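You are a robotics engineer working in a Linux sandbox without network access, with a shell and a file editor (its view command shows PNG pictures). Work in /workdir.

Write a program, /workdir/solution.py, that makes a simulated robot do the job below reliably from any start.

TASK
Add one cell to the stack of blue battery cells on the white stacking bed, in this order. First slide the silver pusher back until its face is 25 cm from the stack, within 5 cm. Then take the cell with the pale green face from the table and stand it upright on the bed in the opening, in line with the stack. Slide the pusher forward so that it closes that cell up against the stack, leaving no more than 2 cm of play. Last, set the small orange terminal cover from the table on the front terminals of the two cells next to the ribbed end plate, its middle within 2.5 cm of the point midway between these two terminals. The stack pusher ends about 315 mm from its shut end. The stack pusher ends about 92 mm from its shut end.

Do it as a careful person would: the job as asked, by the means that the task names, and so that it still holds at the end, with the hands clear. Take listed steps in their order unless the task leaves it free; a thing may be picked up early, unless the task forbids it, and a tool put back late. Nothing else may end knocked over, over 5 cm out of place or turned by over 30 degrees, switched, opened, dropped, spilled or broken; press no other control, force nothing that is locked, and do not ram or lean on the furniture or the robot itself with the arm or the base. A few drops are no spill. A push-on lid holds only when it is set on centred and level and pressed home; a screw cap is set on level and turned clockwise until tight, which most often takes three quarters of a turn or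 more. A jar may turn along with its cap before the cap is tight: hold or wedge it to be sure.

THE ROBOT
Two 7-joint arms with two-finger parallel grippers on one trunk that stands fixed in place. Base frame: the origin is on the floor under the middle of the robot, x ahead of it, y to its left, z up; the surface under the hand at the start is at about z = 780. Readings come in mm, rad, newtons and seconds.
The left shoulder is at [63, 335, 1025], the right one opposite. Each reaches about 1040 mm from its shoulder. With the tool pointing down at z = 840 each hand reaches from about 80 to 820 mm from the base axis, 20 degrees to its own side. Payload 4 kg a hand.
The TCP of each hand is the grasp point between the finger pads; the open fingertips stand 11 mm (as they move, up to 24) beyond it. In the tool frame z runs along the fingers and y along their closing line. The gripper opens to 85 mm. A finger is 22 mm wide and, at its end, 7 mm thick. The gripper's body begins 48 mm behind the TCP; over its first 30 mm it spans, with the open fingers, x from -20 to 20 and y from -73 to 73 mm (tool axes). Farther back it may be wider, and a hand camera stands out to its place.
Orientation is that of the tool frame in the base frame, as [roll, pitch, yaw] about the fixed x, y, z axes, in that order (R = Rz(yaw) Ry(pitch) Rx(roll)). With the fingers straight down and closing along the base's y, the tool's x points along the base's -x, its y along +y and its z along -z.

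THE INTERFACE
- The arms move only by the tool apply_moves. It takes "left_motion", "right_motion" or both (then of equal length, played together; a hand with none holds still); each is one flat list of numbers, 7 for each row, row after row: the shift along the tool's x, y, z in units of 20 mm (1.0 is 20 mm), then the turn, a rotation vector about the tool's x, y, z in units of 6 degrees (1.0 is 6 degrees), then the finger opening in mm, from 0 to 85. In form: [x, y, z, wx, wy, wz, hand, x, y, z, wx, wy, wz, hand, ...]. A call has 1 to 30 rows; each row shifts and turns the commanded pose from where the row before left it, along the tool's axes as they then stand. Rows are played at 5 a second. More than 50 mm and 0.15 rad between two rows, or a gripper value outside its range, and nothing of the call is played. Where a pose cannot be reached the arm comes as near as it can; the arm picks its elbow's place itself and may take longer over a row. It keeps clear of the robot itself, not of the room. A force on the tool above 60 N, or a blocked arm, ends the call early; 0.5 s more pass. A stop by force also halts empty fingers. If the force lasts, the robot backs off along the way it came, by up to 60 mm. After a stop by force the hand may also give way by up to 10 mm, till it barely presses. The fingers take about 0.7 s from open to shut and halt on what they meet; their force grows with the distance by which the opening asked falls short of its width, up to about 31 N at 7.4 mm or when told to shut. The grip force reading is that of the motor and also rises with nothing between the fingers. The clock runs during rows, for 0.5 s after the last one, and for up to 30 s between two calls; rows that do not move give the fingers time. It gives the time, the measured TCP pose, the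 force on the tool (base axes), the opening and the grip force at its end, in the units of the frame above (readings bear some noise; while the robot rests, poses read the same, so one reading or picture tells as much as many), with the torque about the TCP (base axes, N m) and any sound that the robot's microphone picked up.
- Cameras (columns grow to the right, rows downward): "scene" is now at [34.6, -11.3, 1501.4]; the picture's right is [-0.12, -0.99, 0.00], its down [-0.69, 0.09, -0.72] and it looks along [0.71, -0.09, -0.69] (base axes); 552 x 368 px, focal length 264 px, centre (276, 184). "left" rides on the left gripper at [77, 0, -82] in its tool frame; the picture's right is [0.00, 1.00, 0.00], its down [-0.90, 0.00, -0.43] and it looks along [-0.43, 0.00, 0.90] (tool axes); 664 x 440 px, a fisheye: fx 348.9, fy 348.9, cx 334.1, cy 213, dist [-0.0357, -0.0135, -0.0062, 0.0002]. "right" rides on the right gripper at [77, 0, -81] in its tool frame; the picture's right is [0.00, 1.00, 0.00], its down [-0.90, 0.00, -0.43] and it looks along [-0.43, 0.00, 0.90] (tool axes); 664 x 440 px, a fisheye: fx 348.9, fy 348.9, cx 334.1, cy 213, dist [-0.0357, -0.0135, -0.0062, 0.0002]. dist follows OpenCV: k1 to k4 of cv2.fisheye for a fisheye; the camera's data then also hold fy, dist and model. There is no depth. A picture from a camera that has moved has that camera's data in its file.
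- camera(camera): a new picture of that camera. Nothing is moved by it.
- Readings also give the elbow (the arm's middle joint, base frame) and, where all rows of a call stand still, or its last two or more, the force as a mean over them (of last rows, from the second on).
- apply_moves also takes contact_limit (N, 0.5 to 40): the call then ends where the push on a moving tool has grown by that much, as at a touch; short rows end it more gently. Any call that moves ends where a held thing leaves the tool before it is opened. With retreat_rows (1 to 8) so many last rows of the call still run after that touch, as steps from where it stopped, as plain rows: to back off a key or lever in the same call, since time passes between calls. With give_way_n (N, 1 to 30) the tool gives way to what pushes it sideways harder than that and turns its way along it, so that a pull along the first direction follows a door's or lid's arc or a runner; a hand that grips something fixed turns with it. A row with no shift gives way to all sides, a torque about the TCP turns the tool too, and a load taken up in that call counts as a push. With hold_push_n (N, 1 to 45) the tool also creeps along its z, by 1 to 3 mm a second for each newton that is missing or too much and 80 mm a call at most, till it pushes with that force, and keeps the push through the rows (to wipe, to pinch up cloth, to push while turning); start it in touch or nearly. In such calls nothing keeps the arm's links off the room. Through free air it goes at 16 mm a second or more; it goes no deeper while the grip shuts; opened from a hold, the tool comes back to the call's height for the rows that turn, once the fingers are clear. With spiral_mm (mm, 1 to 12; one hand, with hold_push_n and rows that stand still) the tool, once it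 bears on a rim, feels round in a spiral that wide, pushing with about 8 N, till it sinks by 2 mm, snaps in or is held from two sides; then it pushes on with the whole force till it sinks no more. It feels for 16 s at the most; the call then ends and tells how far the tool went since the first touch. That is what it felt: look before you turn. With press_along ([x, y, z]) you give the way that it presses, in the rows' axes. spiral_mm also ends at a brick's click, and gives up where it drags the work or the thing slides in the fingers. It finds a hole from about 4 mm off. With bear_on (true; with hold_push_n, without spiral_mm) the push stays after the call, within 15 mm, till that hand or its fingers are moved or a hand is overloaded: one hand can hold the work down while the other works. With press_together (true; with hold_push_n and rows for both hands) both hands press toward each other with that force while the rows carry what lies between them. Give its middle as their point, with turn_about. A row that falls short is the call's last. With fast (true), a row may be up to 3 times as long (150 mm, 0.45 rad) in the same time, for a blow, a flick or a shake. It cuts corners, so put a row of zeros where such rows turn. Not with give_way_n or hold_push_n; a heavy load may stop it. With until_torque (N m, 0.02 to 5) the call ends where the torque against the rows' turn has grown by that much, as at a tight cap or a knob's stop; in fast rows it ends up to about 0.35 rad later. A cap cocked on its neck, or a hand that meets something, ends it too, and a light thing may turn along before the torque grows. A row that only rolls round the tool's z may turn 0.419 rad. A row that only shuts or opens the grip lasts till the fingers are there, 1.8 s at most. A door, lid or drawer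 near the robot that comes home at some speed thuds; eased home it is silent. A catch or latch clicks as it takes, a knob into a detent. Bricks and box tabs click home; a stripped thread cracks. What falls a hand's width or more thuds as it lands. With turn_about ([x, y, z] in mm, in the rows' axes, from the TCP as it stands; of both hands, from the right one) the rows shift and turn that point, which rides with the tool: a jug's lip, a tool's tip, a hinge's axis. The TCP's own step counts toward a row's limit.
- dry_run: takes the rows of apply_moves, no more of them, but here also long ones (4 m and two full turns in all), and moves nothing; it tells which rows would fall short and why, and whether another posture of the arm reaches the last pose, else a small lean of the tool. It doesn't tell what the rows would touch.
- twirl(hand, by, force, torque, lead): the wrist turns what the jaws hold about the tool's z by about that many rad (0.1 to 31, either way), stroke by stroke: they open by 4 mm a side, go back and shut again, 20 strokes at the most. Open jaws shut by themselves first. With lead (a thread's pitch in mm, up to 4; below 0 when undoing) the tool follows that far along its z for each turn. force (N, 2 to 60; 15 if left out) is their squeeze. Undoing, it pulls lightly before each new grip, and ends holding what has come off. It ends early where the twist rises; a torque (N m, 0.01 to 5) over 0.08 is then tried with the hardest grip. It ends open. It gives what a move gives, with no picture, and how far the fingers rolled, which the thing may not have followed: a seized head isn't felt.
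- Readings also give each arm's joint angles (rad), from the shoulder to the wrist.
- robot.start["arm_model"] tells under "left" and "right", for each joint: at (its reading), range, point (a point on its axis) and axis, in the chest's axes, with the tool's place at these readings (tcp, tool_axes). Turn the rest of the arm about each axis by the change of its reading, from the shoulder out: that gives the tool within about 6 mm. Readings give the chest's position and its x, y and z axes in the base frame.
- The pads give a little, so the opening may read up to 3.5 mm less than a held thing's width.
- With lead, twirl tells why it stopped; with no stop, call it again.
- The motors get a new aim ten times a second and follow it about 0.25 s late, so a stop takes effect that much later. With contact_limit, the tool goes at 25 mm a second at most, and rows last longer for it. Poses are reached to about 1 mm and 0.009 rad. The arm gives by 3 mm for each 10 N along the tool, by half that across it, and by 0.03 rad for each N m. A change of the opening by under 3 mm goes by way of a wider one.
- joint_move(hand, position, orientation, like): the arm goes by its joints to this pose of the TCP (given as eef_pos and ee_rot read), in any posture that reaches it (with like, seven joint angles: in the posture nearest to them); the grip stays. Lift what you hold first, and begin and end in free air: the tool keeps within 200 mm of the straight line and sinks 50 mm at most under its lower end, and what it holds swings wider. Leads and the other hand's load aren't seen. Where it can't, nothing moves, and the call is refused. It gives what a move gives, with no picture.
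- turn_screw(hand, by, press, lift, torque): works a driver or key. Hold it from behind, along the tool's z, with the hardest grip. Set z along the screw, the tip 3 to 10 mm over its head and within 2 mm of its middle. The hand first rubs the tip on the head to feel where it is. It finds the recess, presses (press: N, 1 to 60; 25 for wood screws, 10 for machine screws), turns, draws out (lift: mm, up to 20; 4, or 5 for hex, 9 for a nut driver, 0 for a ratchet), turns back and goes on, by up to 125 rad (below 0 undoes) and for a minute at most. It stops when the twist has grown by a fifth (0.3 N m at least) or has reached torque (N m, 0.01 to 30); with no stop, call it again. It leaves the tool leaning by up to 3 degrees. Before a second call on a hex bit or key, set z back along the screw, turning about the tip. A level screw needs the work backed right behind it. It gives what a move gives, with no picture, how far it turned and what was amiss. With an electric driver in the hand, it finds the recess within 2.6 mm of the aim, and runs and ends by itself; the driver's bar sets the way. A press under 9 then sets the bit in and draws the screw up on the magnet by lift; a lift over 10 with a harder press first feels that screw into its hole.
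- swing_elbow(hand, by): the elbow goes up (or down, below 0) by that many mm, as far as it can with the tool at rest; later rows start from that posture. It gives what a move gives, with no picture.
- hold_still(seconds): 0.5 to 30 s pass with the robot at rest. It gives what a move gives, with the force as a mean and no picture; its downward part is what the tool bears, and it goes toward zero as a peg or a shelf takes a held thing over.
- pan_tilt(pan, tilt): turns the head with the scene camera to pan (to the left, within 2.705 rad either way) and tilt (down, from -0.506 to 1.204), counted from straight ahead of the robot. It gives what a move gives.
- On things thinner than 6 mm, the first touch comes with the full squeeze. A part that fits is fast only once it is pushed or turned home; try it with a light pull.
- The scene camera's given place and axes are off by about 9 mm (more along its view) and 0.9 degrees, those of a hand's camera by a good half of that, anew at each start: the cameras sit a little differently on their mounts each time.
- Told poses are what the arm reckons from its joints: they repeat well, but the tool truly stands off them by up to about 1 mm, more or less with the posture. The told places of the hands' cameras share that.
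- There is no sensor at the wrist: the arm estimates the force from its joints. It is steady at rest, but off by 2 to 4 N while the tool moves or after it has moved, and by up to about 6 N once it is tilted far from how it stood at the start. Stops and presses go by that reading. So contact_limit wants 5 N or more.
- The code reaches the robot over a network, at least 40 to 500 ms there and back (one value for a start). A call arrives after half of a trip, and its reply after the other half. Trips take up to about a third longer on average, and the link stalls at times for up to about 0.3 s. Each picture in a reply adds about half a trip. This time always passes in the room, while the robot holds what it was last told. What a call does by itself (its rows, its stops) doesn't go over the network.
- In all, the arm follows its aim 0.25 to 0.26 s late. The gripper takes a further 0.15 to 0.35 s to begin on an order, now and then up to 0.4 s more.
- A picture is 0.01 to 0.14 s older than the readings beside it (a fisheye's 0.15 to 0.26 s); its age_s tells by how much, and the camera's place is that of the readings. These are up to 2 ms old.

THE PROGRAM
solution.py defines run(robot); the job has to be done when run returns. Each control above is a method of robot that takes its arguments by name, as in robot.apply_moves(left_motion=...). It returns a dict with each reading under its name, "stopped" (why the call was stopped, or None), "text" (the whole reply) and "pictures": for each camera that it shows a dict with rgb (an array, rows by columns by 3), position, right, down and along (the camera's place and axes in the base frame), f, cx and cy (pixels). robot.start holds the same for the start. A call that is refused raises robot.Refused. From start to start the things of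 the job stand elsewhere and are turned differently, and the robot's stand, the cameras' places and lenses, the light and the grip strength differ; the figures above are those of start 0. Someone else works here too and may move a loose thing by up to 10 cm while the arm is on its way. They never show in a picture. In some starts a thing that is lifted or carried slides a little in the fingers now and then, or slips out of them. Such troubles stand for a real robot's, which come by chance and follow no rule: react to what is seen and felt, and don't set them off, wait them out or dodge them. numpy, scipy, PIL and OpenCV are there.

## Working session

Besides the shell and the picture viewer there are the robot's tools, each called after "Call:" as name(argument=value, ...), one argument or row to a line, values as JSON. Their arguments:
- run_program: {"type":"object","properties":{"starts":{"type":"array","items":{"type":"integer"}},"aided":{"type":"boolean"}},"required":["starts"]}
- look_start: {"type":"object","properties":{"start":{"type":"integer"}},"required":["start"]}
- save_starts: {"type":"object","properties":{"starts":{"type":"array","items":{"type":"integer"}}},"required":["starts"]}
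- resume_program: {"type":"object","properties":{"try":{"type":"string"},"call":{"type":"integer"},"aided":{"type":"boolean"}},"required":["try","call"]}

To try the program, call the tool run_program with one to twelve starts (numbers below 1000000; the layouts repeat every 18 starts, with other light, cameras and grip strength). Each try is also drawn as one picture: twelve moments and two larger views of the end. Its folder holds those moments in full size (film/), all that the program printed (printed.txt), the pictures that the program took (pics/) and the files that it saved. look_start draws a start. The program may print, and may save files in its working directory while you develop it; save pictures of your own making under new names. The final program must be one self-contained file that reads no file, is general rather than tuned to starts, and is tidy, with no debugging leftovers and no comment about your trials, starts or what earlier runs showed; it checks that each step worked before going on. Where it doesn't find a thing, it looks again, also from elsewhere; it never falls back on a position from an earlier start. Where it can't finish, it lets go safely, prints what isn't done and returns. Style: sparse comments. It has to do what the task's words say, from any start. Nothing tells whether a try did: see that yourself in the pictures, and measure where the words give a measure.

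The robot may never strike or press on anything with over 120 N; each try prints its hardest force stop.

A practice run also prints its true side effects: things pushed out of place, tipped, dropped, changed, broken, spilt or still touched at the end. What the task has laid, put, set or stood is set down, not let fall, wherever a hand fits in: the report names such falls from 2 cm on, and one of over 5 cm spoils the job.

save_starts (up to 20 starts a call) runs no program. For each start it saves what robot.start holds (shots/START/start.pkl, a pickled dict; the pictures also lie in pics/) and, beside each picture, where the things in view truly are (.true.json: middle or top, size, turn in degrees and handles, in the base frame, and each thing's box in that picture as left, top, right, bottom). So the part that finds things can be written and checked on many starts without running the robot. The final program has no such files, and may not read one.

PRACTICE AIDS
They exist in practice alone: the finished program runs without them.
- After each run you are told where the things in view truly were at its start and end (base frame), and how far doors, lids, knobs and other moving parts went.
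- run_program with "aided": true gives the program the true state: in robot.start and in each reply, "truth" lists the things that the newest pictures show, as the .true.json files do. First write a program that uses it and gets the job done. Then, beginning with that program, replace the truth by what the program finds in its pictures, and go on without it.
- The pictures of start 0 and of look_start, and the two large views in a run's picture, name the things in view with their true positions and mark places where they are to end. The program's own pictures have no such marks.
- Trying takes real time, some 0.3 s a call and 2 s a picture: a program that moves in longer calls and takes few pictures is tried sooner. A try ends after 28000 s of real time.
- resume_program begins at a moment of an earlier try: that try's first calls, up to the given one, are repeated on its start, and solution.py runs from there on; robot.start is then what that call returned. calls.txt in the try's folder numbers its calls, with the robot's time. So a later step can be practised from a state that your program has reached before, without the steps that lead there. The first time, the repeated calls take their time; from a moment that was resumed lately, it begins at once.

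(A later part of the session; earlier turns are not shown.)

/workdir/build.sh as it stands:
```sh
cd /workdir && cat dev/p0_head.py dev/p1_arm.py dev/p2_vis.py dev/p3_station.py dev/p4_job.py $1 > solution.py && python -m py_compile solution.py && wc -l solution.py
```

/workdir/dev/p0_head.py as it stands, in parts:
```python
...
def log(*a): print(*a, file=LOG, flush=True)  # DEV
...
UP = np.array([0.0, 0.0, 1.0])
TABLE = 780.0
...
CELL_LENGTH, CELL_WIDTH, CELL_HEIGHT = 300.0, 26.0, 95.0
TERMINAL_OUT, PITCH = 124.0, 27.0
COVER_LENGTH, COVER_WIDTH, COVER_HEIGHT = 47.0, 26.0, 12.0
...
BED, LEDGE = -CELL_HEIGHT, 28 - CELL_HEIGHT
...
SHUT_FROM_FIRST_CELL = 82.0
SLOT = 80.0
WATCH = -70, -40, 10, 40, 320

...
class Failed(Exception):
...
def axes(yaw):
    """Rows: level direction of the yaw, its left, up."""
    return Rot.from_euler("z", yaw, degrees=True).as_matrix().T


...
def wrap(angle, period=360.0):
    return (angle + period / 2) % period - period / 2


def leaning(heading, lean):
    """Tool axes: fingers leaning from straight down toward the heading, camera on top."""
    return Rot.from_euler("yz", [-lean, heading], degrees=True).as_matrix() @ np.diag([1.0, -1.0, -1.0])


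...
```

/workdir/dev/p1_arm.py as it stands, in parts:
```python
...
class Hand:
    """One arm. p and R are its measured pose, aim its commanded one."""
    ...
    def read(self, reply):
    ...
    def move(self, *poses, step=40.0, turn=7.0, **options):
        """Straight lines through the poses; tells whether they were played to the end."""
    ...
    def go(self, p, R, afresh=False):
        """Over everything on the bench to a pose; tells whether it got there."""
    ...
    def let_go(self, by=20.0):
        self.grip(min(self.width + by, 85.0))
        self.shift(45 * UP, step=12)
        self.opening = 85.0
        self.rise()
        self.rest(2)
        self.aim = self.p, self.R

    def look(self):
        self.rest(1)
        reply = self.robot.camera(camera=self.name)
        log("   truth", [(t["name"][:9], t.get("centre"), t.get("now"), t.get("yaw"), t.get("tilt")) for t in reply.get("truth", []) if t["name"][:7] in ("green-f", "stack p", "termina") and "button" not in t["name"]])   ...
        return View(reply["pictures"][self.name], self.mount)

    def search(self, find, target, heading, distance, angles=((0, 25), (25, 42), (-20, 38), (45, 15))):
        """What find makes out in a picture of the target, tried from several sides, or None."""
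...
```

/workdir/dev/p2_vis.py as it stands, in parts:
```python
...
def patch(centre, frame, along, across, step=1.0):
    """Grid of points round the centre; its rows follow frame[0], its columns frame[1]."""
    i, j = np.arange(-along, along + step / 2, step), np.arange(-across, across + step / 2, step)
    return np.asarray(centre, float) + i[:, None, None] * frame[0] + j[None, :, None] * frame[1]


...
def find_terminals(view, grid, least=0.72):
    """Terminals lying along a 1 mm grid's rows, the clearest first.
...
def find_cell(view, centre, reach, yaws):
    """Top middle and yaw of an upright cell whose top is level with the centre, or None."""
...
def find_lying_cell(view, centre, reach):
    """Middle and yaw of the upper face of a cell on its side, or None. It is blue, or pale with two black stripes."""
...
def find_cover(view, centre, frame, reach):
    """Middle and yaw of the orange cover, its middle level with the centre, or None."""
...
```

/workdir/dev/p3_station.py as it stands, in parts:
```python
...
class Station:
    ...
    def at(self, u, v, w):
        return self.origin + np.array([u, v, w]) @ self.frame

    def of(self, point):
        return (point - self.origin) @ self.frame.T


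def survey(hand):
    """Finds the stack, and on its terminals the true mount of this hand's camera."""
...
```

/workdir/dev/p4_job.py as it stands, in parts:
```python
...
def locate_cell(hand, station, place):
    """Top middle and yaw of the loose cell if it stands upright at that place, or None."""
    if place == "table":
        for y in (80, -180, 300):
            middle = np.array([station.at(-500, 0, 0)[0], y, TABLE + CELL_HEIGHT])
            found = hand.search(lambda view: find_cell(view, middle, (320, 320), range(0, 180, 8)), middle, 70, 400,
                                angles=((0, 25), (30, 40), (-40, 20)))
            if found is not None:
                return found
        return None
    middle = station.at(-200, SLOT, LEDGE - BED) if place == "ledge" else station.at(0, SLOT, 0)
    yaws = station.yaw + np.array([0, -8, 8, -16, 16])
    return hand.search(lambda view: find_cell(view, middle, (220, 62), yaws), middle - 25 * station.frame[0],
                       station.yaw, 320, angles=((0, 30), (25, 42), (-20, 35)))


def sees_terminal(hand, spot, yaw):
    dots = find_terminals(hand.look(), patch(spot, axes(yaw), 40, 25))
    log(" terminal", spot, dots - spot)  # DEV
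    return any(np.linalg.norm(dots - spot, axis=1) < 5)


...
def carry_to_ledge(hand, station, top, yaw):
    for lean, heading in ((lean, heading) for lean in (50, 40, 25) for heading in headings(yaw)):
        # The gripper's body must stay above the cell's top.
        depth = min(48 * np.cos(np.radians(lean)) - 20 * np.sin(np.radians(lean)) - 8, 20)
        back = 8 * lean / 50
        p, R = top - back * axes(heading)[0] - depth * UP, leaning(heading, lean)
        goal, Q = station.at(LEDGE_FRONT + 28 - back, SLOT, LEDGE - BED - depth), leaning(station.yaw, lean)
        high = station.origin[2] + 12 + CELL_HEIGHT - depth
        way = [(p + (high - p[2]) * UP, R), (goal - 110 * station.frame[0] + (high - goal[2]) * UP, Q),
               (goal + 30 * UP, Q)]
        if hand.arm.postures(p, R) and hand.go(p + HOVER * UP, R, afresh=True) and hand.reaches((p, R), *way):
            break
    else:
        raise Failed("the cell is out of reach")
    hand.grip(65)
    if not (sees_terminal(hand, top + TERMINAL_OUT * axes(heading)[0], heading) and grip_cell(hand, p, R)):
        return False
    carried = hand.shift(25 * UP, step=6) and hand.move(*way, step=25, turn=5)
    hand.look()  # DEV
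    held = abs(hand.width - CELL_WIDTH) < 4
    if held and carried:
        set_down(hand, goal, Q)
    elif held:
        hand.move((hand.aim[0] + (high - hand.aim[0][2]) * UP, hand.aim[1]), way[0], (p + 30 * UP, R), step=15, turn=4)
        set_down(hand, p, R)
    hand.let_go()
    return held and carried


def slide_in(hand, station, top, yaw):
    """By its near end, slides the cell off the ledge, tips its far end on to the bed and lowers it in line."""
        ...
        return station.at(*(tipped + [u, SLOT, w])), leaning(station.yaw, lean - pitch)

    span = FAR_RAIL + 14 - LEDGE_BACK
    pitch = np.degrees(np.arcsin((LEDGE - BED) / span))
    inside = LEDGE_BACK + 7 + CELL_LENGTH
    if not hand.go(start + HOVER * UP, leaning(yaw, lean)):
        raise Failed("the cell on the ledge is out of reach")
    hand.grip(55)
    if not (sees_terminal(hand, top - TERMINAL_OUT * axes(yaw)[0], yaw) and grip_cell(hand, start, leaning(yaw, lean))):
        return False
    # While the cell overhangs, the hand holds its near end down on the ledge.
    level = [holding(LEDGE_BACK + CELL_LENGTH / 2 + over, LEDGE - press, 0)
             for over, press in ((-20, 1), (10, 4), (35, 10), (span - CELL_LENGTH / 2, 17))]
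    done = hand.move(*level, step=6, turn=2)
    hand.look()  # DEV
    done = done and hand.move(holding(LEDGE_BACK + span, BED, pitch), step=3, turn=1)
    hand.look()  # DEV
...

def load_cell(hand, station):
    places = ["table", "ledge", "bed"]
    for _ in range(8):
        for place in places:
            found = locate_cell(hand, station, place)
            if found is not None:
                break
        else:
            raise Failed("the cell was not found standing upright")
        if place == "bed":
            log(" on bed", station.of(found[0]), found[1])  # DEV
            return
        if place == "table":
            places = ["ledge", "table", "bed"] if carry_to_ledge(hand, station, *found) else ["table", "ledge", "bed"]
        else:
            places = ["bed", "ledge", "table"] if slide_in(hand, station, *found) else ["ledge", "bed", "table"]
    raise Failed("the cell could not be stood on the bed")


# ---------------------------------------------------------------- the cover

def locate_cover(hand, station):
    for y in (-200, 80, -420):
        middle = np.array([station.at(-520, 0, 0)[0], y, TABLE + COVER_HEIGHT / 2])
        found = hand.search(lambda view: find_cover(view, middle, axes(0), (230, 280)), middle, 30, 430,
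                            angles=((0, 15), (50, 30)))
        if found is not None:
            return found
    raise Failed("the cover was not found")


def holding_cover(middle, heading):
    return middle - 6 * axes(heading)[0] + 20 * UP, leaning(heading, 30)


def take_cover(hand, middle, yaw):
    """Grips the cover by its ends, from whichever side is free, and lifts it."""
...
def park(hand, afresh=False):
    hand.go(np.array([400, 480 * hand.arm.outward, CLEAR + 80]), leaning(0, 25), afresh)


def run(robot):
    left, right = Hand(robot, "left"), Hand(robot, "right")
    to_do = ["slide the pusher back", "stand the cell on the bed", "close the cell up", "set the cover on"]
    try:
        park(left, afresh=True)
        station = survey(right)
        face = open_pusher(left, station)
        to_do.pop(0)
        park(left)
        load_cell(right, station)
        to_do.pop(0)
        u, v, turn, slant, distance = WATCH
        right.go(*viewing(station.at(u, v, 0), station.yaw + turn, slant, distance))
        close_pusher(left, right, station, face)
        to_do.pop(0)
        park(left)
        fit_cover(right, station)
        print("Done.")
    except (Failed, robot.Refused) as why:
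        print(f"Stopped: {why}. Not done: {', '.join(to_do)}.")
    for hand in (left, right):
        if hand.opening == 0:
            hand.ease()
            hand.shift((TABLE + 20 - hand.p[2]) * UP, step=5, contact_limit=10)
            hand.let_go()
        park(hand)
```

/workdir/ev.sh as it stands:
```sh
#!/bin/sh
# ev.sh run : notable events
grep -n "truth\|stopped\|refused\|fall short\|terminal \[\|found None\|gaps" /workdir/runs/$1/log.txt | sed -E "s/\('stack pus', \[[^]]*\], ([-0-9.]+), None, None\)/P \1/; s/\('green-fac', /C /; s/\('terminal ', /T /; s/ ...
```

```bash
cd /workdir; python - <<'E'
p=open('dev/p1_arm.py').read()
p+='''

def in_step(shifts, **options):
    """Moves both hands at once, each by its list of shifts, one to a row."""
    motions = {hand.name + "_motion": [float(v) for by in rows for v in (*hand.aim[1].T @ by / 20, 0, 0, 0, hand.opening)]
               for hand, rows in shifts.items()}
    reply = next(iter(shifts)).robot.apply_moves(**motions, **options)
    for hand in shifts:
        hand.read(reply)
        hand.aim = hand.p, hand.aim[1]
'''
open('dev/p1_arm.py','w').write(p)

p=open('dev/p4_job.py').read()
p=p.replace('''    """Top middle and yaw of the loose cell if it stands upright at that place, or None."""''','''    """Middle of the loose cell's uppermost face and its yaw, or None if it isn't at that place."""''')
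p=p.replace('''            middle = np.array([station.at(-500, 0, 0)[0], y, TABLE + CELL_HEIGHT])
            found = hand.search(lambda view: find_cell(view, middle, (320, 320), range(0, 180, 8)), middle, 70, 400,
                                angles=((0, 25), (30, 40), (-40, 20)))
''','''            spot = np.array([station.at(-500, 0, 0)[0], y, TABLE])
            found = hand.search(lambda view: find_cell(view, spot + CELL_HEIGHT * UP, (320, 320), range(0, 180, 8))
                                or find_lying_cell(view, spot + CELL_WIDTH * UP, 220),
                                spot + CELL_HEIGHT * UP, 70, 400, angles=((0, 25), (30, 40), (-40, 20)))
''')
p=p.replace('''def sees_terminal(hand, spot, yaw):
    dots = find_terminals(hand.look(), patch(spot, axes(yaw), 40, 25))
    log(" terminal", spot, dots - spot)  # DEV
    return any(np.linalg.norm(dots - spot, axis=1) < 5)
''','''def sees_terminal(hand, spot, frame, within=5.0):
    dots = find_terminals(hand.look(), patch(spot, frame, 40, 25))
    log(" terminal", spot, dots - spot)  # DEV
    return any(np.linalg.norm(dots - spot, axis=1) < within)


def lay_out(hand, station, middle):
    """Drags the fallen cell by its ends till it lies along the table between the arms; gives its middle and yaw."""
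    spot = station.at(*FREE_TABLE, middle[2] - station.origin[2])
    for _ in range(8):
        found = hand.search(lambda view: find_lying_cell(view, middle, 170), middle, 70, 430,
                            angles=((0, 12), (30, 20), (-30, 20)))
        if found is None:
            break
        middle, yaw = found[0], wrap(found[1] - 90, 180) + 90
        ends = [(middle + out * axes(yaw)[0], spot + out * station.frame[1]) for out in (115, -115)]
        end, goal = max(ends, key=lambda pair: np.linalg.norm(pair[0] - pair[1]))
        if np.linalg.norm(goal - end) < 40:
            return middle, yaw
        hand.opening, R = 0.0, leaning(70, 15)
        if hand.go(end + 31 * UP, R, afresh=True):
            hand.move(*[hand.aim] * 5, (hand.aim[0] + goal - end, R), step=8, hold_push_n=22)
            middle = middle + (goal - end) / 2
        hand.let_go()
    raise Failed("the fallen cell could not be laid out")


def stand_up(left, right, station, middle):
    """The fallen cell is too wide for the fingers: both hands press on its ends and swing it up by one long edge."""
    def swing(shifts):
        in_step({left: shifts, right: shifts}, hold_push_n=20, press_together=True)

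    for sign in (1, -1):
        middle, yaw = lay_out(right, station, middle)
        along, side = axes(yaw)[0], sign * axes(yaw)[1]
        turns = Rot.from_rotvec(np.outer(range(0, 91, 5), np.cross(side, UP)), degrees=True)
        arc = np.diff(turns.apply(80 * side + 16 * UP), axis=0)
        for hand, end in ((left, 1), (right, -1)):
            hand.opening = 0.0
            p = middle + end * (CELL_LENGTH / 2 + 35) * along + 32 * side + 4 * UP
            if not hand.go(p, leaning(yaw + 90 + 70 * end, 35), afresh=True):
                raise Failed("the fallen cell is out of reach")
        swing([0 * UP] * 12 + list(arc[:12]))
        edge = middle - CELL_HEIGHT / 2 * side - CELL_WIDTH * UP
        spot = edge + turns[12].apply(CELL_HEIGHT * side + CELL_WIDTH / 2 * UP) - TERMINAL_OUT * along
        right_way_up = sees_terminal(right, spot, turns[12].apply([along, UP]), 15)
        swing(arc[12:] if right_way_up else -arc[11::-1])
        in_step({left: [3 * along] * 6, right: [-3 * along] * 6})
        left.let_go()
        right.let_go()
        park(left)
        if right_way_up:
            return
''')
p=p.replace("sees_terminal(hand, top + TERMINAL_OUT * axes(heading)[0], heading)","sees_terminal(hand, top + TERMINAL_OUT * axes(heading)[0], axes(heading))")
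p=p.replace("sees_terminal(hand, top - TERMINAL_OUT * axes(yaw)[0], yaw)","sees_terminal(hand, top - TERMINAL_OUT * axes(yaw)[0], axes(yaw))")
a=p.index("def load_cell"); b=p.index("# ---------------------------------------------------------------- the cover")
p=p[:a]+'''def load_cell(hand, helper, station):
    likeliest = "table"
    for _ in range(10):
        for place in sorted(("table", "ledge", "bed"), key=lambda place: place != likeliest):
            found = locate_cell(hand, station, place)
            if found is not None:
                break
        else:
            raise Failed("the cell was not found")
        top, yaw = found
        if place == "bed":
            log(" on bed", station.of(found[0]), found[1])  # DEV
            return
        if place == "ledge":
            likeliest = "bed" if slide_in(hand, station, top, yaw) else "ledge"
        elif top[2] > TABLE + CELL_HEIGHT / 2:
            likeliest = "ledge" if carry_to_ledge(hand, station, top, yaw) else "table"
        else:
            stand_up(helper, hand, station, top)
            likeliest = "table"
    raise Failed("the cell could not be stood on the bed")


'''+p[b:]
p=p.replace("load_cell(right, station)","load_cell(right, left, station)")
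p=p.replace("        if hand.opening == 0:\n","        if hand.opening == 0 and hand.width > 1:\n")
a=p.index("def locate_cover"); b=p.index("def holding_cover")
p=p[:a]+'''def locate_cover(hand, station):
    """Middle and yaw of the cover: on the table, or where it may have come to rest on the machine."""
    table = [(station.at(-520, v, TABLE - station.origin[2]), (230, 280), 430, 30) for v in (-70, 210, -300, 480)]
    machine = [(station.at(u, -20, w), (reach, 190), 300, 0)
               for u, w, reach in ((0, 0, 170), (-200, LEDGE, 75), (-310, RAIL, 75), (0, BED, 170))]
    for spot, reach, distance, heading in table[:3] + machine + table[3:]:
        middle = spot + COVER_HEIGHT / 2 * UP
        found = hand.search(lambda view: find_cover(view, middle, station.frame, reach), middle, heading, distance,
                            angles=((0, 18), (45, 30)))
        if found is not None:
            return found
    raise Failed("the cover was not found")


'''+p[b:]
open('dev/p4_job.py','w').write(p)
p=open('dev/p0_head.py').read()
p=p.replace("SLOT = 80.0\n","SLOT, FREE_TABLE = 80.0, (-505.0, 226.0)\nRAIL = -80.0\n")
open('dev/p0_head.py','w').write(p)
E
cat > dev/t_load.py <<'E'


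def run(robot):
    left, right = Hand(robot, "left"), Hand(robot, "right")
    station = survey(right)
    load_cell(right, left, station)
E
sh build.sh dev/t_load.py
```

```text
873 solution.py
```

Call:
resume_program(
  try="013_start5",
  call=80,
  aided=true,
)

```text
start 5: the program crashed; ended at 1663 s after 783 calls; force stops 0; side effects: belt cell padded tipped; green-faced battery cell was let fall 5 cm into its place; picture: runs/017_start5/film.png
truly, at the start (base frame, mm): stack pusher middle [738.0, 31.0, 899.0], slid to -80.0 (shut 90.0, open -500.0); green-faced battery cell middle [348.0, 60.0, 827.0], turned -40.0 degrees; stacking bed middle [891.0, 257.0, 872.0], turned -90.0 degrees; terminal cover middle [372.0, -265.0, 786.0], turned 136.0 degrees; first two front terminals top [776.0, -271.0, 973.0], turned -90.0 degrees; busbar middle [423.0, 363.0, 787.0], turned -91.0 degrees; busbar middle [375.0, 363.0, 787.0], turned -87.0 degrees; bolt middle [345.0, -400.0, 789.0], turned -90.0 degrees; busbar middle [423.0, 419.0, 787.0], turned -94.0 degrees
truly, at the end (base frame, mm): stack pusher middle [738.0, 164.0, 899.0], slid to -212.7 (shut 90.0, open -500.0); green-faced battery cell middle [349.0, 64.0, 793.0], turned -85.0 degrees; stacking bed middle [891.0, 257.0, 872.0], turned -90.0 degrees; terminal cover middle [372.0, -265.0, 786.0], turned 136.0 degrees; first two front terminals top [776.0, -271.0, 973.0], turned -90.0 degrees; height gauge block middle [410.0, 580.0, 825.0], turned -85.0 degrees; busbar middle [423.0, 475.0, 787.0], turned -89.0 degrees; busbar middle [375.0, 475.0, 787.0], turned -94.0 degrees; busbar middle [423.0, 419.0, 787.0], turned -94.0 degrees; busbar middle [375.0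, 419.0, 787.0], turned -93.0 degrees; busbar tray middle [400.0, 420.0, 790.0], turned -90.0 degrees; busbar middle [423.0, 363.0, 787.0], turned -91.0 degrees; busbar middle [375.0, 363.0, 787.0], turned -87.0 degrees; bolt middle [345.0, -400.0, 789.0], turned -90.0 degrees; mica board middle [265.0, 490.0, 781.0], turned -88.0 degrees; paste brush middle [330.0, 700.0, 785.0], turned -2.0 degrees
truly, parts that move: stack pusher slides from 90 (shut) to -500 (open) mm: -80 at the start, -212.7 to -80 on the way, -212.7 at the end; hold-down clamp slides from 0 (shut) to 10 (open) mm: -0 at the start, -0 to -0 on the way, -0 at the end; middle cupboard left door turns from 0 (shut) to 110 (open) degrees: 0 at the start, 0 to 0 on the way, 0 at the end
Traceback (most recent call last):
  File "solution.py", line 873, in run
    load_cell(right, left, station)
    ~~~~~~~~~^^^^^^^^^^^^^^^^^^^^^^
  File "solution.py", line 767, in load_cell
    raise Failed("the cell could not be stood on the bed")
<run_path>.Failed: the cell could not be stood on the bed
```

```bash
cd /workdir; sed -i 's/"truth\\|stopped/"truth\\|lying\\|stopped/' ev.sh; ./ev.sh 017_start5
```

```text
4: refused [ 1.3 0.2 0.9 1.7 0.4 0.4 -0.7]
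9: truth [P -212.7, C [380, 104, 793], -39, 90), T [372, -265, 786], 136, 0)]
36: dry right hand would fall short: row 2, 3 (row 2: joint 7 at its end (1 is at the shoulder); short by 9.0 mm and 0.157 rad; another posture of the
41: truth [P -212.7, C [380, 104, 793], -39, 90), T [372, -265, 786], 136, 0)]
63: lying 44 [376.3 107.3 806. ] [4.1 3.5 0. ] [140, 142]
69: truth [P -212.7, C [380, 104, 793], -39, 90), T [372, -265, 786], 136, 0)]
70: lying 41 [375.8 107.2 806. ] [3.9 3.2 0. ] [140, 142]
79: . right 192.0 [400. -52.5 807. ]  F [-1.8 -0.3 -1.6] w 20.3 STOP row 4 : the held thing left the tool; the commanded pose is now the measured one
86: truth [P -212.7, C [317, 116, 793], -39, 90), T [372, -265, 786], 136, 0)]
87: lying 34 [313.1 120. 806. ] [4. 3.2 0. ] [140, 142]
104: truth [P -212.7, C [455, 81, 793], -53, 90), T [372, -265, 786], 136, 0)]
105: lying 9 [447.7 89.5 806. ] [1.6 1.9 0. ] [126]
122: truth [P -212.7, C [389, 48, 793], -75, 90), T [372, -265, 786], 136, 0)]
123: lying 51 [386.6 52.7 806. ] [2.4 4.9 0. ] [104, 106]
138: truth [P -212.7, C [426, 60, 822], -75, 138), T [372, -265, 786], 136, 0)]
139: terminal [428.8 -64.4 868.8] []
159: truth [P -212.7, C [396, 53, 793], -75, 90), T [372, -265, 786], 136, 0)]
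160: lying 34 [393.4 58.6 806. ] [1.9 4.8 0. ] [104, 106]
175: truth [P -212.7, C [361, 47, 826], -75, 36), T [372, -265, 786], 136, 0)]
176: terminal [413.5 -64.3 868.8] [[ 6.4 -1.3 -3.4]]
196: truth [P -212.7, C [358, 48, 793], -75, 90), T [372, -265, 786], 136, 0)]
199: lying 45 [355.4 53.9 806. ] [2.3 4.5 0. ] [104, 106]
205: truth [P -212.7, C [358, 48, 793], -75, 90), T [372, -265, 786], 136, 0)]
206: lying 38 [355.5 53.4 806. ] [2. 5.3 0. ] [104, 106]
223: truth [P -212.7, C [395, 54, 793], -87, 90), T [372, -265, 786], 136, 0)]
224: lying 47 [392.9 59.4 806. ] [1.9 4.8 0. ] [92, 94]
239: truth [P -212.7, C [434, 61, 822], -88, 138), T [372, -265, 786], 136, 0)]
240: terminal [409.6 -64. 868.8] []
260: truth [P -212.7, C [404, 59, 793], -88, 90), T [372, -265, 786], 136, 0)]
261: lying 48 [401.8 64.4 806. ] [2. 5.4 0. ] [92, 94]
276: truth [P -212.7, C [368, 62, 826], -88, 36), T [372, -265, 786], 136, 0)]
277: terminal [395.7 -59.9 868.8] [[ 5.9 0. -3.4]]
297: truth [P -212.7, C [360, 62, 793], -88, 90), T [372, -265, 786], 136, 0)]
299: lying 41 [356.9 69.5 806. ] [2.1 5.2 0. ] [92, 94]
305: truth [P -212.7, C [360, 62, 793], -88, 90), T [372, -265, 786], 136, 0)]
306: lying 42 [357.9 67.8 806. ] [2.2 5.7 0. ] [92, 94]
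323: truth [P -212.7, C [381, 58, 793], -95, 90), T [372, -265, 786], 136, 0)]
324: lying 36 [379.4 64.2 806. ] [1.5 5.2 0. ] [84, 86]
339: truth [P -212.7, C [420, 61, 822], -95, 137), T [372, -265, 786], 136, 0)]
340: terminal [381. -60.3 868.8] []
360: truth [P -212.7, C [389, 64, 793], -95, 90), T [372, -265, 786], 136, 0)]
361: lying 35 [386.9 69.3 806. ] [1.1 5. 0. ] [84, 86]
376: truth [P -212.7, C [353, 73, 826], -95, 36), T [372, -265, 786], 136, 0)]
377: terminal [364.8 -53.2 868.8] [[ 5. 0.5 -2.9]]
397: truth [P -212.7, C [344, 73, 793], -95, 90), T [372, -265, 786], 136, 0)]
398: lying 39 [342.4 80.2 806. ] [1.3 5.5 0. ] [84, 86]
404: truth [P -212.7, C [344, 73, 793], -95, 90), T [372, -265, 786], 136, 0)]
405: lying 39 [342.9 78.8 806. ] [1.5 5.2 0. ] [84, 86]
422: truth [P -212.7, C [383, 55, 793], -84, 90), T [372, -265, 786], 136, 0)]
423: lying 39 [380. 60.2 806. ] [2.3 5.6 0. ] [96]
438: truth [P -212.7, C [420, 63, 822], -84, 138), T [372, -265, 786], 136, 0)]
439: terminal [404.2 -61.9 868.8] []
459: truth [P -212.7, C [391, 60, 793], -84, 90), T [372, -265, 786], 136, 0)]
460: lying 38 [388.5 65.7 806. ] [2.3 5.5 0. ] [96]
475: truth [P -212.7, C [355, 61, 826], -84, 36), T [372, -265, 786], 136, 0)]
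476: terminal [390.3 -58.8 868.8] [[ 5.9 -0.2 -3.4]]
496: truth [P -212.7, C [350, 61, 793], -84, 90), T [372, -265, 786], 136, 0)]
498: lying 38 [347.4 66.8 806. ] [2.3 5.5 0. ] [96]
504: truth [P -212.7, C [350, 61, 793], -84, 90), T [372, -265, 786], 136, 0)]
505: lying 47 [347.5 66.3 806. ] [2.6 4.9 0. ] [96, 98]
522: truth [P -212.7, C [382, 58, 793], -94, 90), T [372, -265, 786], 136, 0)]
523: lying 39 [381.1 63.6 806. ] [2.2 5.4 0. ] [84, 86]
538: truth [P -212.7, C [420, 61, 822], -94, 138), T [372, -265, 786], 136, 0)]
539: terminal [383.4 -60.9 868.8] []
559: truth [P -212.7, C [390, 63, 793], -94, 90), T [372, -265, 786], 136, 0)]
560: lying 39 [388.6 69.1 806. ] [2.1 5. 0. ] [84, 86]
575: truth [P -212.7, C [354, 72, 826], -94, 37), T [372, -265, 786], 136, 0)]
576: terminal [368. -53.7 868.8] [[ 5. 0.6 -2.8]]
596: truth [P -212.7, C [347, 72, 793], -94, 90), T [372, -265, 786], 136, 0)]
599: lying 37 [345.2 79.1 806. ] [1.5 5.5 0. ] [84, 86]
605: truth [P -212.7, C [347, 72, 793], -94, 90), T [372, -265, 786], 136, 0)]
606: lying 37 [345.1 78.4 806. ] [1.5 5.4 0. ] [84, 86]
623: truth [P -212.7, C [383, 54, 793], -84, 90), T [372, -265, 786], 136, 0)]
624: lying 44 [380.7 59.9 806. ] [2.2 5.4 0. ] [94, 96]
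639: truth [P -212.7, C [421, 63, 823], -84, 138), T [372, -265, 786], 136, 0)]
640: terminal [404.4 -62.3 868.8] []
660: truth [P -212.7, C [391, 60, 793], -84, 90), T [372, -265, 786], 136, 0)]
661: lying 44 [389.1 65.9 806. ] [2.1 5.5 0. ] [94, 96]
676: truth [P -212.7, C [355, 61, 826], -84, 37), T [372, -265, 786], 136, 0)]
677: terminal [390.4 -58.6 868.8] [[ 5.9 -0.4 -3.4]]
697: truth [P -212.7, C [353, 62, 793], -84, 90), T [372, -265, 786], 136, 0)]
700: lying 47 [350.5 67.3 806. ] [2.7 5.4 0. ] [96, 98]
706: truth [P -212.7, C [353, 62, 793], -84, 90), T [372, -265, 786], 136, 0)]
707: lying 41 [351.3 68. 806. ] [2.2 5.2 0. ] [94, 96]
724: truth [P -212.7, C [384, 56, 793], -93, 90), T [372, -265, 786], 136, 0)]
725: lying 41 [381.8 62.4 806. ] [1.5 5.1 0. ] [86, 88]
740: truth [P -212.7, C [422, 60, 822], -94, 137), T [372, -265, 786], 136, 0)]
741: terminal [385.9 -62.1 868.8] []
761: truth [P -212.7, C [392, 62, 793], -94, 90), T [372, -265, 786], 136, 0)]
762: lying 29 [390.2 67.5 806. ] [1.6 5.1 0. ] [86, 88]
777: truth [P -212.7, C [357, 70, 826], -94, 36), T [372, -265, 786], 136, 0)]
778: terminal [370.6 -55.5 868.8] [[ 5.9 0.6 -3.4]]
798: truth [P -212.7, C [347, 71, 793], -94, 90), T [372, -265, 786], 136, 0)]
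801: lying 45 [345.9 76.3 806. ] [2.2 5.7 0. ] [86, 88]
807: truth [P -212.7, C [347, 71, 793], -94, 90), T [372, -265, 786], 136, 0)]
808: lying 42 [345.2 76.9 806. ] [2. 5. 0.] [86, 88]
825: truth [P -212.7, C [383, 54, 793], -84, 90), T [372, -265, 786], 136, 0)]
826: lying 51 [380.9 59.2 806. ] [2.6 5.1 0. ] [96, 98]
841: truth [P -212.7, C [421, 62, 823], -84, 139), T [372, -265, 786], 136, 0)]
842: terminal [405.5 -62.9 868.8] []
862: truth [P -212.7, C [390, 59, 793], -84, 90), T [372, -265, 786], 136, 0)]
863: lying 45 [387.7 64.8 806. ] [2.1 5.3 0. ] [96, 98]
878: truth [P -212.7, C [355, 60, 826], -84, 36), T [372, -265, 786], 136, 0)]
879: terminal [390.2 -59.7 868.8] [[ 6.7 -0.3 -3.8]]
899: truth [P -212.7, C [346, 60, 793], -84, 90), T [372, -265, 786], 136, 0)]
902: lying 43 [343.4 65.1 806. ] [2.1 5.1 0. ] [96, 98]
908: truth [P -212.7, C [346, 60, 793], -84, 90), T [372, -265, 786], 136, 0)]
909: lying 42 [344.3 64.7 806. ] [2.1 4.9 0. ] [96, 98]
926: truth [P -212.7, C [380, 57, 793], -95, 90), T [372, -265, 786], 136, 0)]
927: lying 36 [378.9 61.8 806. ] [1.5 5.2 0. ] [84, 86]
942: truth [P -212.7, C [419, 59, 822], -95, 138), T [372, -265, 786], 136, 0)]
943: terminal [380.4 -62.7 868.8] []
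963: truth [P -212.7, C [388, 61, 793], -95, 90), T [372, -265, 786], 136, 0)]
964: lying 42 [387. 67.4 806. ] [1.5 4.9 0. ] [84, 86]
979: truth [P -212.7, C [353, 71, 826], -95, 36), T [372, -265, 786], 136, 0)]
980: terminal [365.4 -55.2 868.8] [[ 5.9 0.7 -3.3]]
1000: truth [P -212.7, C [354, 71, 793], -95, 90), T [372, -265, 786], 136, 0)]
1001: lying 48 [351.7 77.1 806. ] [1.8 5.1 0. ] [84, 86]
1007: truth [P -212.7, C [354, 71, 793], -95, 90), T [372, -265, 786], 136, 0)]
1008: lying 43 [352.2 76.7 806. ] [1.5 5.1 0. ] [84, 86]
1025: truth [P -212.7, C [385, 56, 793], -86, 90), T [372, -265, 786], 136, 0)]
1026: lying 35 [383.2 61.5 806. ] [1.5 5. 0. ] [94, 96]
1041: truth [P -212.7, C [425, 64, 822], -85, 138), T [372, -265, 786], 136, 0)]
1042: terminal [404. -61.2 868.8] []
1062: truth [P -212.7, C [393, 62, 793], -86, 90), T [372, -265, 786], 136, 0)]
1063: lying 44 [391. 67.5 806. ] [1.5 5.3 0. ] [94, 96]
1078: truth [P -212.7, C [358, 64, 826], -85, 36), T [372, -265, 786], 136, 0)]
1079: terminal [389.9 -57. 868.8] [[ 5.9 0.2 -3.4]]
```

```bash
cd /workdir; sed -n '70,84p;124,196p' runs/017_start5/log.txt | grep -v "dry every\|truth" | sed -E 's/ +/ /g' | cut -c1-150; grep -n "go right\|found" runs/017_start5/log.txt | sed -n 1,3p; ls runs/017_start5/pics | grep png | sed -n 14,24p | tr '\n' ' '
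```

```text
 lying 41 [375.8 107.2 806. ] [3.9 3.2 0. ] [140, 142]
 found (array([375.8, 107.2, 806. ]), np.float64(-38.73160614793767))
 go right [465.5 35.3 837. ] 70 15
 . right 172.4 [ 465.1 35. 1090.4] off [-0.4 -0.3 0.4] F [-1.5 -1.9 -0.8] w 85.3 [ 0.5 0.4 -0.2 1.2 -0. 1.3 0.5] 
 . right 175.3 [465.4 35.2 934.8] off [-0.1 -0.1 -0.2] F [-0.9 -0.9 -0.5] w 0.0 [ 0.5 0.5 -0.2 1.6 -0. 0.8 0.5] 
 . right 179.9 [465.5 34.5 837.3] off [-0. -0.8 0.3] F [-1.4 -1.2 0.5] w 0.0 [ 0.5 0.7 -0.2 1.7 0. 0.6 0.6] 
 . right 184.7 [416. -36.3 805.8] off [ 19.8 28.1 -31.2] F [ 8.2 16.8 35.1] w 0.0 [ 0.4 0.6 -0.3 2.1 0. 0.2 0.6] 
 . right 190.7 [412.1 -38. 803.2] off [ 15.9 26.4 -33.8] F [ 5.5 15.9 32.6] w 26.4 [ 0.4 0.6 -0.3 2.1 0. 0.2 0.6] 
 . right 192.0 [400. -52.5 807. ] off [0. 0. 0.] F [-1.8 -0.3 -1.6] w 20.3 [ 0.4 0.6 -0.3 2.1 0. 0.3 0.6] stopped in row 4 (right hand): the held thin
 . right 194.2 [ 400.6 -53.1 1091.2] off [ 0.6 -0.6 1.2] F [-1.6 0.1 0.1] w 85.3 [ 0.2 0.2 -0.4 1.6 -0.1 1.2 0.6] 
 . right 195.1 [ 400.2 -52.9 1090.6] off [ 0.2 -0.4 0.6] F [-2.3 -0.9 0. ] w 85.3 [ 0.2 0.2 -0.4 1.6 -0.1 1.2 0.6] 
 go right [ 306.7 -37.4 1115.1] 70 38
 . right 197.0 [ 306.8 -37.9 1115. ] off [ 0.1 -0.5 -0.1] F [-1.5 0.4 -0.4] w 85.3 [ 0.2 -0.2 -0.3 2. -0.6 0.9 1. ] 
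 found (array([386.6, 52.7, 806. ]), np.float64(-75.37267938196108))
 go left [308.9 223.7 810. ] -95 35
 . left 259.2 [ 309.2 223.6 1090.5] off [ 0.3 -0.1 0.5] F [ 1.2 -0.8 0.4] w 84.7 [ 0. -0.1 0.3 2. -0.6 1.5 2. ] 
 . left 262.2 [308.4 223.9 935.6] off [-0.5 0.2 0.6] F [ 1.8 -1.5 0.3] w 0.0 [-0.1 0.2 0.2 2.3 -0.7 1. 2.4] 
 . left 267.8 [309. 224.4 809.7] off [ 0.1 0.7 -0.3] F [ 0.7 -0.4 2.6] w 0.0 [-0.2 0.6 0.1 2.4 -1.1 0.7 3. ] 
 go right [ 402.3 -134.4 810. ] 125 35
 . right 271.3 [ 402.6 -134.5 1090. ] off [ 0.3 -0.1 0. ] F [-0.5 -0.5 -1.1] w 84.7 [-0.2 0.4 -0.4 1.5 -0.4 1.6 2. ] 
 . right 274.3 [ 401.9 -134.7 935.4] off [-0.4 -0.3 0.4] F [-0.6 -0.7 -2.4] w 0.0 [-0.2 0.6 -0.4 1.7 -0.4 1.2 2.2] 
 . right 279.9 [ 402.6 -134.9 809.8] off [ 0.3 -0.5 -0.2] F [-2.1 -0.8 -2. ] w 0.0 [-0.2 0.8 -0.4 1.8 -0.3 0.8 2.3] 
 . left 285.3 [365.9 222.8 869.1] off [57. -0.9 59.1] F [-6.6 20.8 -2.8] w 0.0 [-0.1 0.4 0.2 2.2 -0.8 0.9 2.6] 
 . right 285.3 [ 452.4 -109.9 868.3] off [50.1 24.5 58.3] F [ 3.2 -20.7 -6.3] w 0.0 [-0.1 0.8 -0.4 1.6 -0.3 1.1 2.1] 
 . right 286.1 [ 452.6 -109.9 868.3] off [0.2 0. 0. ] F [ 3. -20.6 -5.9] w 0.0 [-0.1 0.8 -0.4 1.6 -0.3 1.1 2.1] 
 terminal [428.8 -64.4 868.8] []
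 . left 289.2 [317.2 210.3 812.6] off [-48.7 -12.5 -56.5] F [-0.4 20.2 11.2] w 0.0 [-0.2 0.6 0. 2.4 -1.1 0.7 2.9] 
 . right 289.2 [ 405. -122.2 814.9] off [-47.4 -12.3 -53.4] F [ 7.1 -20.2 10.8] w 0.0 [-0.2 0.8 -0.4 1.8 -0.3 0.8 2.2] 
 . left 291.0 [310.6 219.1 809.9] off [-6.6 8.8 -2.7] F [ 1.2 -1.7 0.6] w 0.0 [-0.2 0.6 0.1 2.4 -1.1 0.7 3. ] 
 . right 291.0 [ 401.5 -129.6 809.7] off [-3.5 -7.4 -5.2] F [-1.4 -0.9 -2. ] w 0.0 [-0.2 0.8 -0.4 1.8 -0.3 0.8 2.2] 
 . left 292.7 [310.7 219.1 809.9] off [0.1 0. 0. ] F [ 0.5 -1.4 1.2] w 20.0 [-0.2 0.6 0.1 2.4 -1.1 0.7 3. ] 
 . left 294.1 [310.9 219.1 854.6] off [ 0.3 0. -0.3] F [-0.2 -1.1 1.6] w 20.0 [-0.2 0.4 0.1 2.4 -0.9 0.8 2.7] 
 . left 295.9 [ 310.2 218.7 1089.7] off [-0.4 -0.4 -0.3] F [ 1.7 -0.7 2.8] w 85.3 [-0.1 -0.1 0.1 2. -0.6 1.5 2. ] 
 . left 296.9 [ 310.3 218.6 1089.4] off [-0.3 -0.5 -0.6] F [ 0.4 -0.8 1.7] w 85.3 [-0.1 -0.1 0.1 2. -0.6 1.5 2. ] 
 . right 298.7 [ 401.5 -129.4 809.6] off [ 0. 0.2 -0.1] F [-1.2 -2.3 -2.1] w 20.0 [-0.2 0.8 -0.4 1.8 -0.3 0.8 2.2] 
 . right 300.0 [ 401. -129.2 854.9] off [-0.5 0.4 0.2] F [-2. -0.7 -2.3] w 20.0 [-0.2 0.7 -0.5 1.8 -0.3 0.9 2.2] 
 . right 302.0 [ 400.7 -129.4 1090.7] off [-0.8 0.2 0.7] F [-2.4 -0.2 -0.4] w 84.7 [-0.2 0.4 -0.5 1.5 -0.4 1.6 2. ] 
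 . right 302.9 [ 400.9 -129.4 1090.4] off [-0.6 0.2 0.4] F [-2. 0.1 -0.5] w 84.7 [-0.2 0.4 -0.5 1.5 -0.4 1.6 2. ] 
 go left [ 400. 480. 1170.] 0 25
 . left 306.8 [ 399.8 479.8 1171.1] off [-0.2 -0.2 1.1] F [ 0.6 -0.4 -1.4] w 85.3 [-0.5 -0.1 0.1 1.7 -0.2 1.2 0.6] 
 go right [ 352.1 -42.1 1115.1] 70 38
 . right 309.5 [ 352.2 -41.4 1114.6] off [ 0.1 0.7 -0.5] F [-3.3 -1.6 0. ] w 84.7 [-0.2 -0.1 -0.6 1.9 -0.7 1. 1.2] 
 . right 310.3 [ 352.3 -41.5 1114.5] off [ 0.2 0.6 -0.6] F [-3.8 -1.7 -0.2] w 84.7 [-0.2 -0.1 -0.6 1.9 -0.7 1. 1.2] 
 lying 34 [393.4 58.6 806. ] [1.9 4.8 0. ] [104, 106]
 found (array([393.4, 58.6, 806. ]), np.float64(-75.5295665662321))
 go left [378.1 245.7 810. ] -96 35
 . left 316.2 [ 378.1 246.4 1090.6] off [-0. 0.7 0.6] F [1.2 1.8 1.8] w 85.3 [-0.4 0.1 -0.1 1.8 -0.6 1.5 2. ] 
 . left 319.2 [377.8 245.9 935. ] off [-0.3 0.2 0. ] F [ 1. -1. 0.9] w 0.0 [-0.4 0.3 -0.1 2.1 -0.6 1.1 2.3] 
 . left 324.8 [378.5 246.4 809.7] off [ 0.4 0.7 -0.3] F [ 0.3 -1.8 2.7] w 0.0 [-0.4 0.7 -0.2 2.2 -0.8 0.7 2.6] 
 go right [ 470.6 -112.5 810. ] 124 35
 . right 327.9 [ 470.2 -112.2 1090.4] off [-0.4 0.3 0.4] F [-0.2 0.1 -2.4] w 84.7 [-0.1 0.5 -0.4 1.2 -0.4 1.6 1.9] 
 . right 330.8 [ 470.3 -112.4 935.3] off [-0.3 0.1 0.3] F [-1.9 -0.3 -2.9] w 0.0 [-0.1 0.7 -0.4 1.5 -0.3 1.2 2.1] 
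 . right 336.4 [ 471.4 -112.6 809.9] off [ 0.8 -0.1 -0.1] F [-0.8 0.2 -2.2] w 0.0 [-0.1 0.9 -0.4 1.6 -0.3 1. 2.2] 
 . left 341.7 [332.5 217.7 868.1] off [-45.6 -28. 58.1] F [-2.9 19.4 -4.7] w 0.0 [-0.4 0.4 -0.2 2.3 -0.8 0.7 2.5] 
 . right 341.7 [ 418.4 -115.1 867.5] off [-52.2 -2.6 57.5] F [ 5.3 -19.8 -6.7] w 0.0 [-0.1 0.7 -0.4 1.8 -0.3 1. 2.1] 
 . right 342.5 [ 418.4 -115.1 867.5] off [0. 0. 0.] F [ 5.3 -20.2 -6.3] w 0.0 [-0.1 0.7 -0.4 1.8 -0.3 1. 2.1] 
 terminal [413.5 -64.3 868.8] [[ 6.4 -1.3 -3.4]]
 . left 344.4 [292.6 208. 872.5] off [-39.9 -9.7 4.4] F [-2.9 21.8 -1.6] w 0.0 [-0.4 0.4 -0.2 2.4 -0.8 0.7 2.5] 
 . right 344.4 [ 378.2 -125.1 871.6] off [-40.2 -10. 4.1] F [ 5. -21.3 -5.3] w 0.0 [-0.2 0.6 -0.5 1.9 -0.4 0.9 2.2] 
 . left 346.2 [286.6 217.5 873.4] off [-6. 9.5 0.9] F [ 0.4 -1.8 2.2] w 0.0 [-0.4 0.4 -0.2 2.4 -0.8 0.7 2.6] 
 . right 346.2 [ 377.1 -131.5 874. ] off [-1.1 -6.4 2.4] F [-1.7 -1.3 -1.6] w 0.0 [-0.2 0.6 -0.5 1.9 -0.4 0.9 2.2] 
 . left 347.8 [286.7 217.4 873.3] off [ 0.1 -0.1 -0.1] F [ 0.2 -2.1 1. ] w 20.0 [-0.4 0.4 -0.2 2.4 -0.8 0.7 2.6] 
 . left 349.3 [287.3 218. 918.3] off [ 0.7 0.5 -0.1] F [ 0.7 -2.1 1.8] w 20.0 [-0.4 0.2 -0.2 2.4 -0.7 0.9 2.4] 
 . left 351.6 [ 287.4 217.4 1090.1] off [ 0.8 -0.1 0.1] F [0.5 0. 1.2] w 85.3 [-0.5 -0.1 -0.2 2. -0.6 1.5 2.1] 
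 . left 353.4 [ 286.2 217.4 1090.1] off [-0.4 -0.1 0.1] F [ 0.8 -1.1 0.4] w 85.3 [-0.5 -0.1 -0.2 2. -0.6 1.5 2.1] 
 . right 355.0 [ 377. -131.4 873.9] off [-0.1 0.1 -0.1] F [-1.1 -0.6 -1.5] w 20.0 [-0.2 0.6 -0.5 1.9 -0.4 0.9 2.2] 
 . right 356.4 [ 376.7 -132. 918.4] off [-0.4 -0.5 -0.6] F [-1.7 -1. -2.2] w 20.0 [-0.2 0.6 -0.5 1.9 -0.4 1. 2.2] 
 . right 358.1 [ 376.3 -132. 1089.3] off [-0.8 -0.5 -0.7] F [-0.3 -1.1 -2.2] w 84.7 [-0.3 0.3 -0.5 1.6 -0.4 1.5 2. ] 
 . right 359.1 [ 376.4 -132.1 1089.4] off [-0.7 -0.6 -0.6] F [-0.5 -1.1 -2. ] w 84.7 [-0.3 0.3 -0.5 1.6 -0.4 1.5 2. ] 
 go left [ 400. 480. 1170.] 0 25
 . left 362.9 [ 400.7 479.7 1169.9] off [ 0.7 -0.3 -0.1] F [-1.2 0.6 -0.9] w 85.3 [-0.8 -0.1 -0.1 1.7 -0.3 1.3 0.7] 
 go right [ 348.3 -65.8 1126.3] 70 50
 . right 365.8 [ 348.8 -66.4 1125.9] off [ 0.5 -0.6 -0.4] F [-2.4 -1.1 -0.6] w 84.7 [-0.4 -0.2 -0.5 2.1 -1.1 1.1 1.7] 
 . right 366.6 [ 348.9 -66.4 1125.8] off [ 0.6 -0.6 -0.5] F [-2.4 -1.1 -0.5] w 84.7 [-0.4 -0.2 -0.5 2.1 -1.1 1.1 1.7] 
3: go right [ 638.6 -150.  1180.8] 0 56
11: go right [ 696.  -213.  1163.5] 0 56
17: go right [ 623.8 -223.  1086.9] 0 76
210_right.png 228_right.png 241_right.png 258_right.png 262_right.png 277_right.png 290_right.png 307_right.png 319_right.png 336_right.png 340_right.png 
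```

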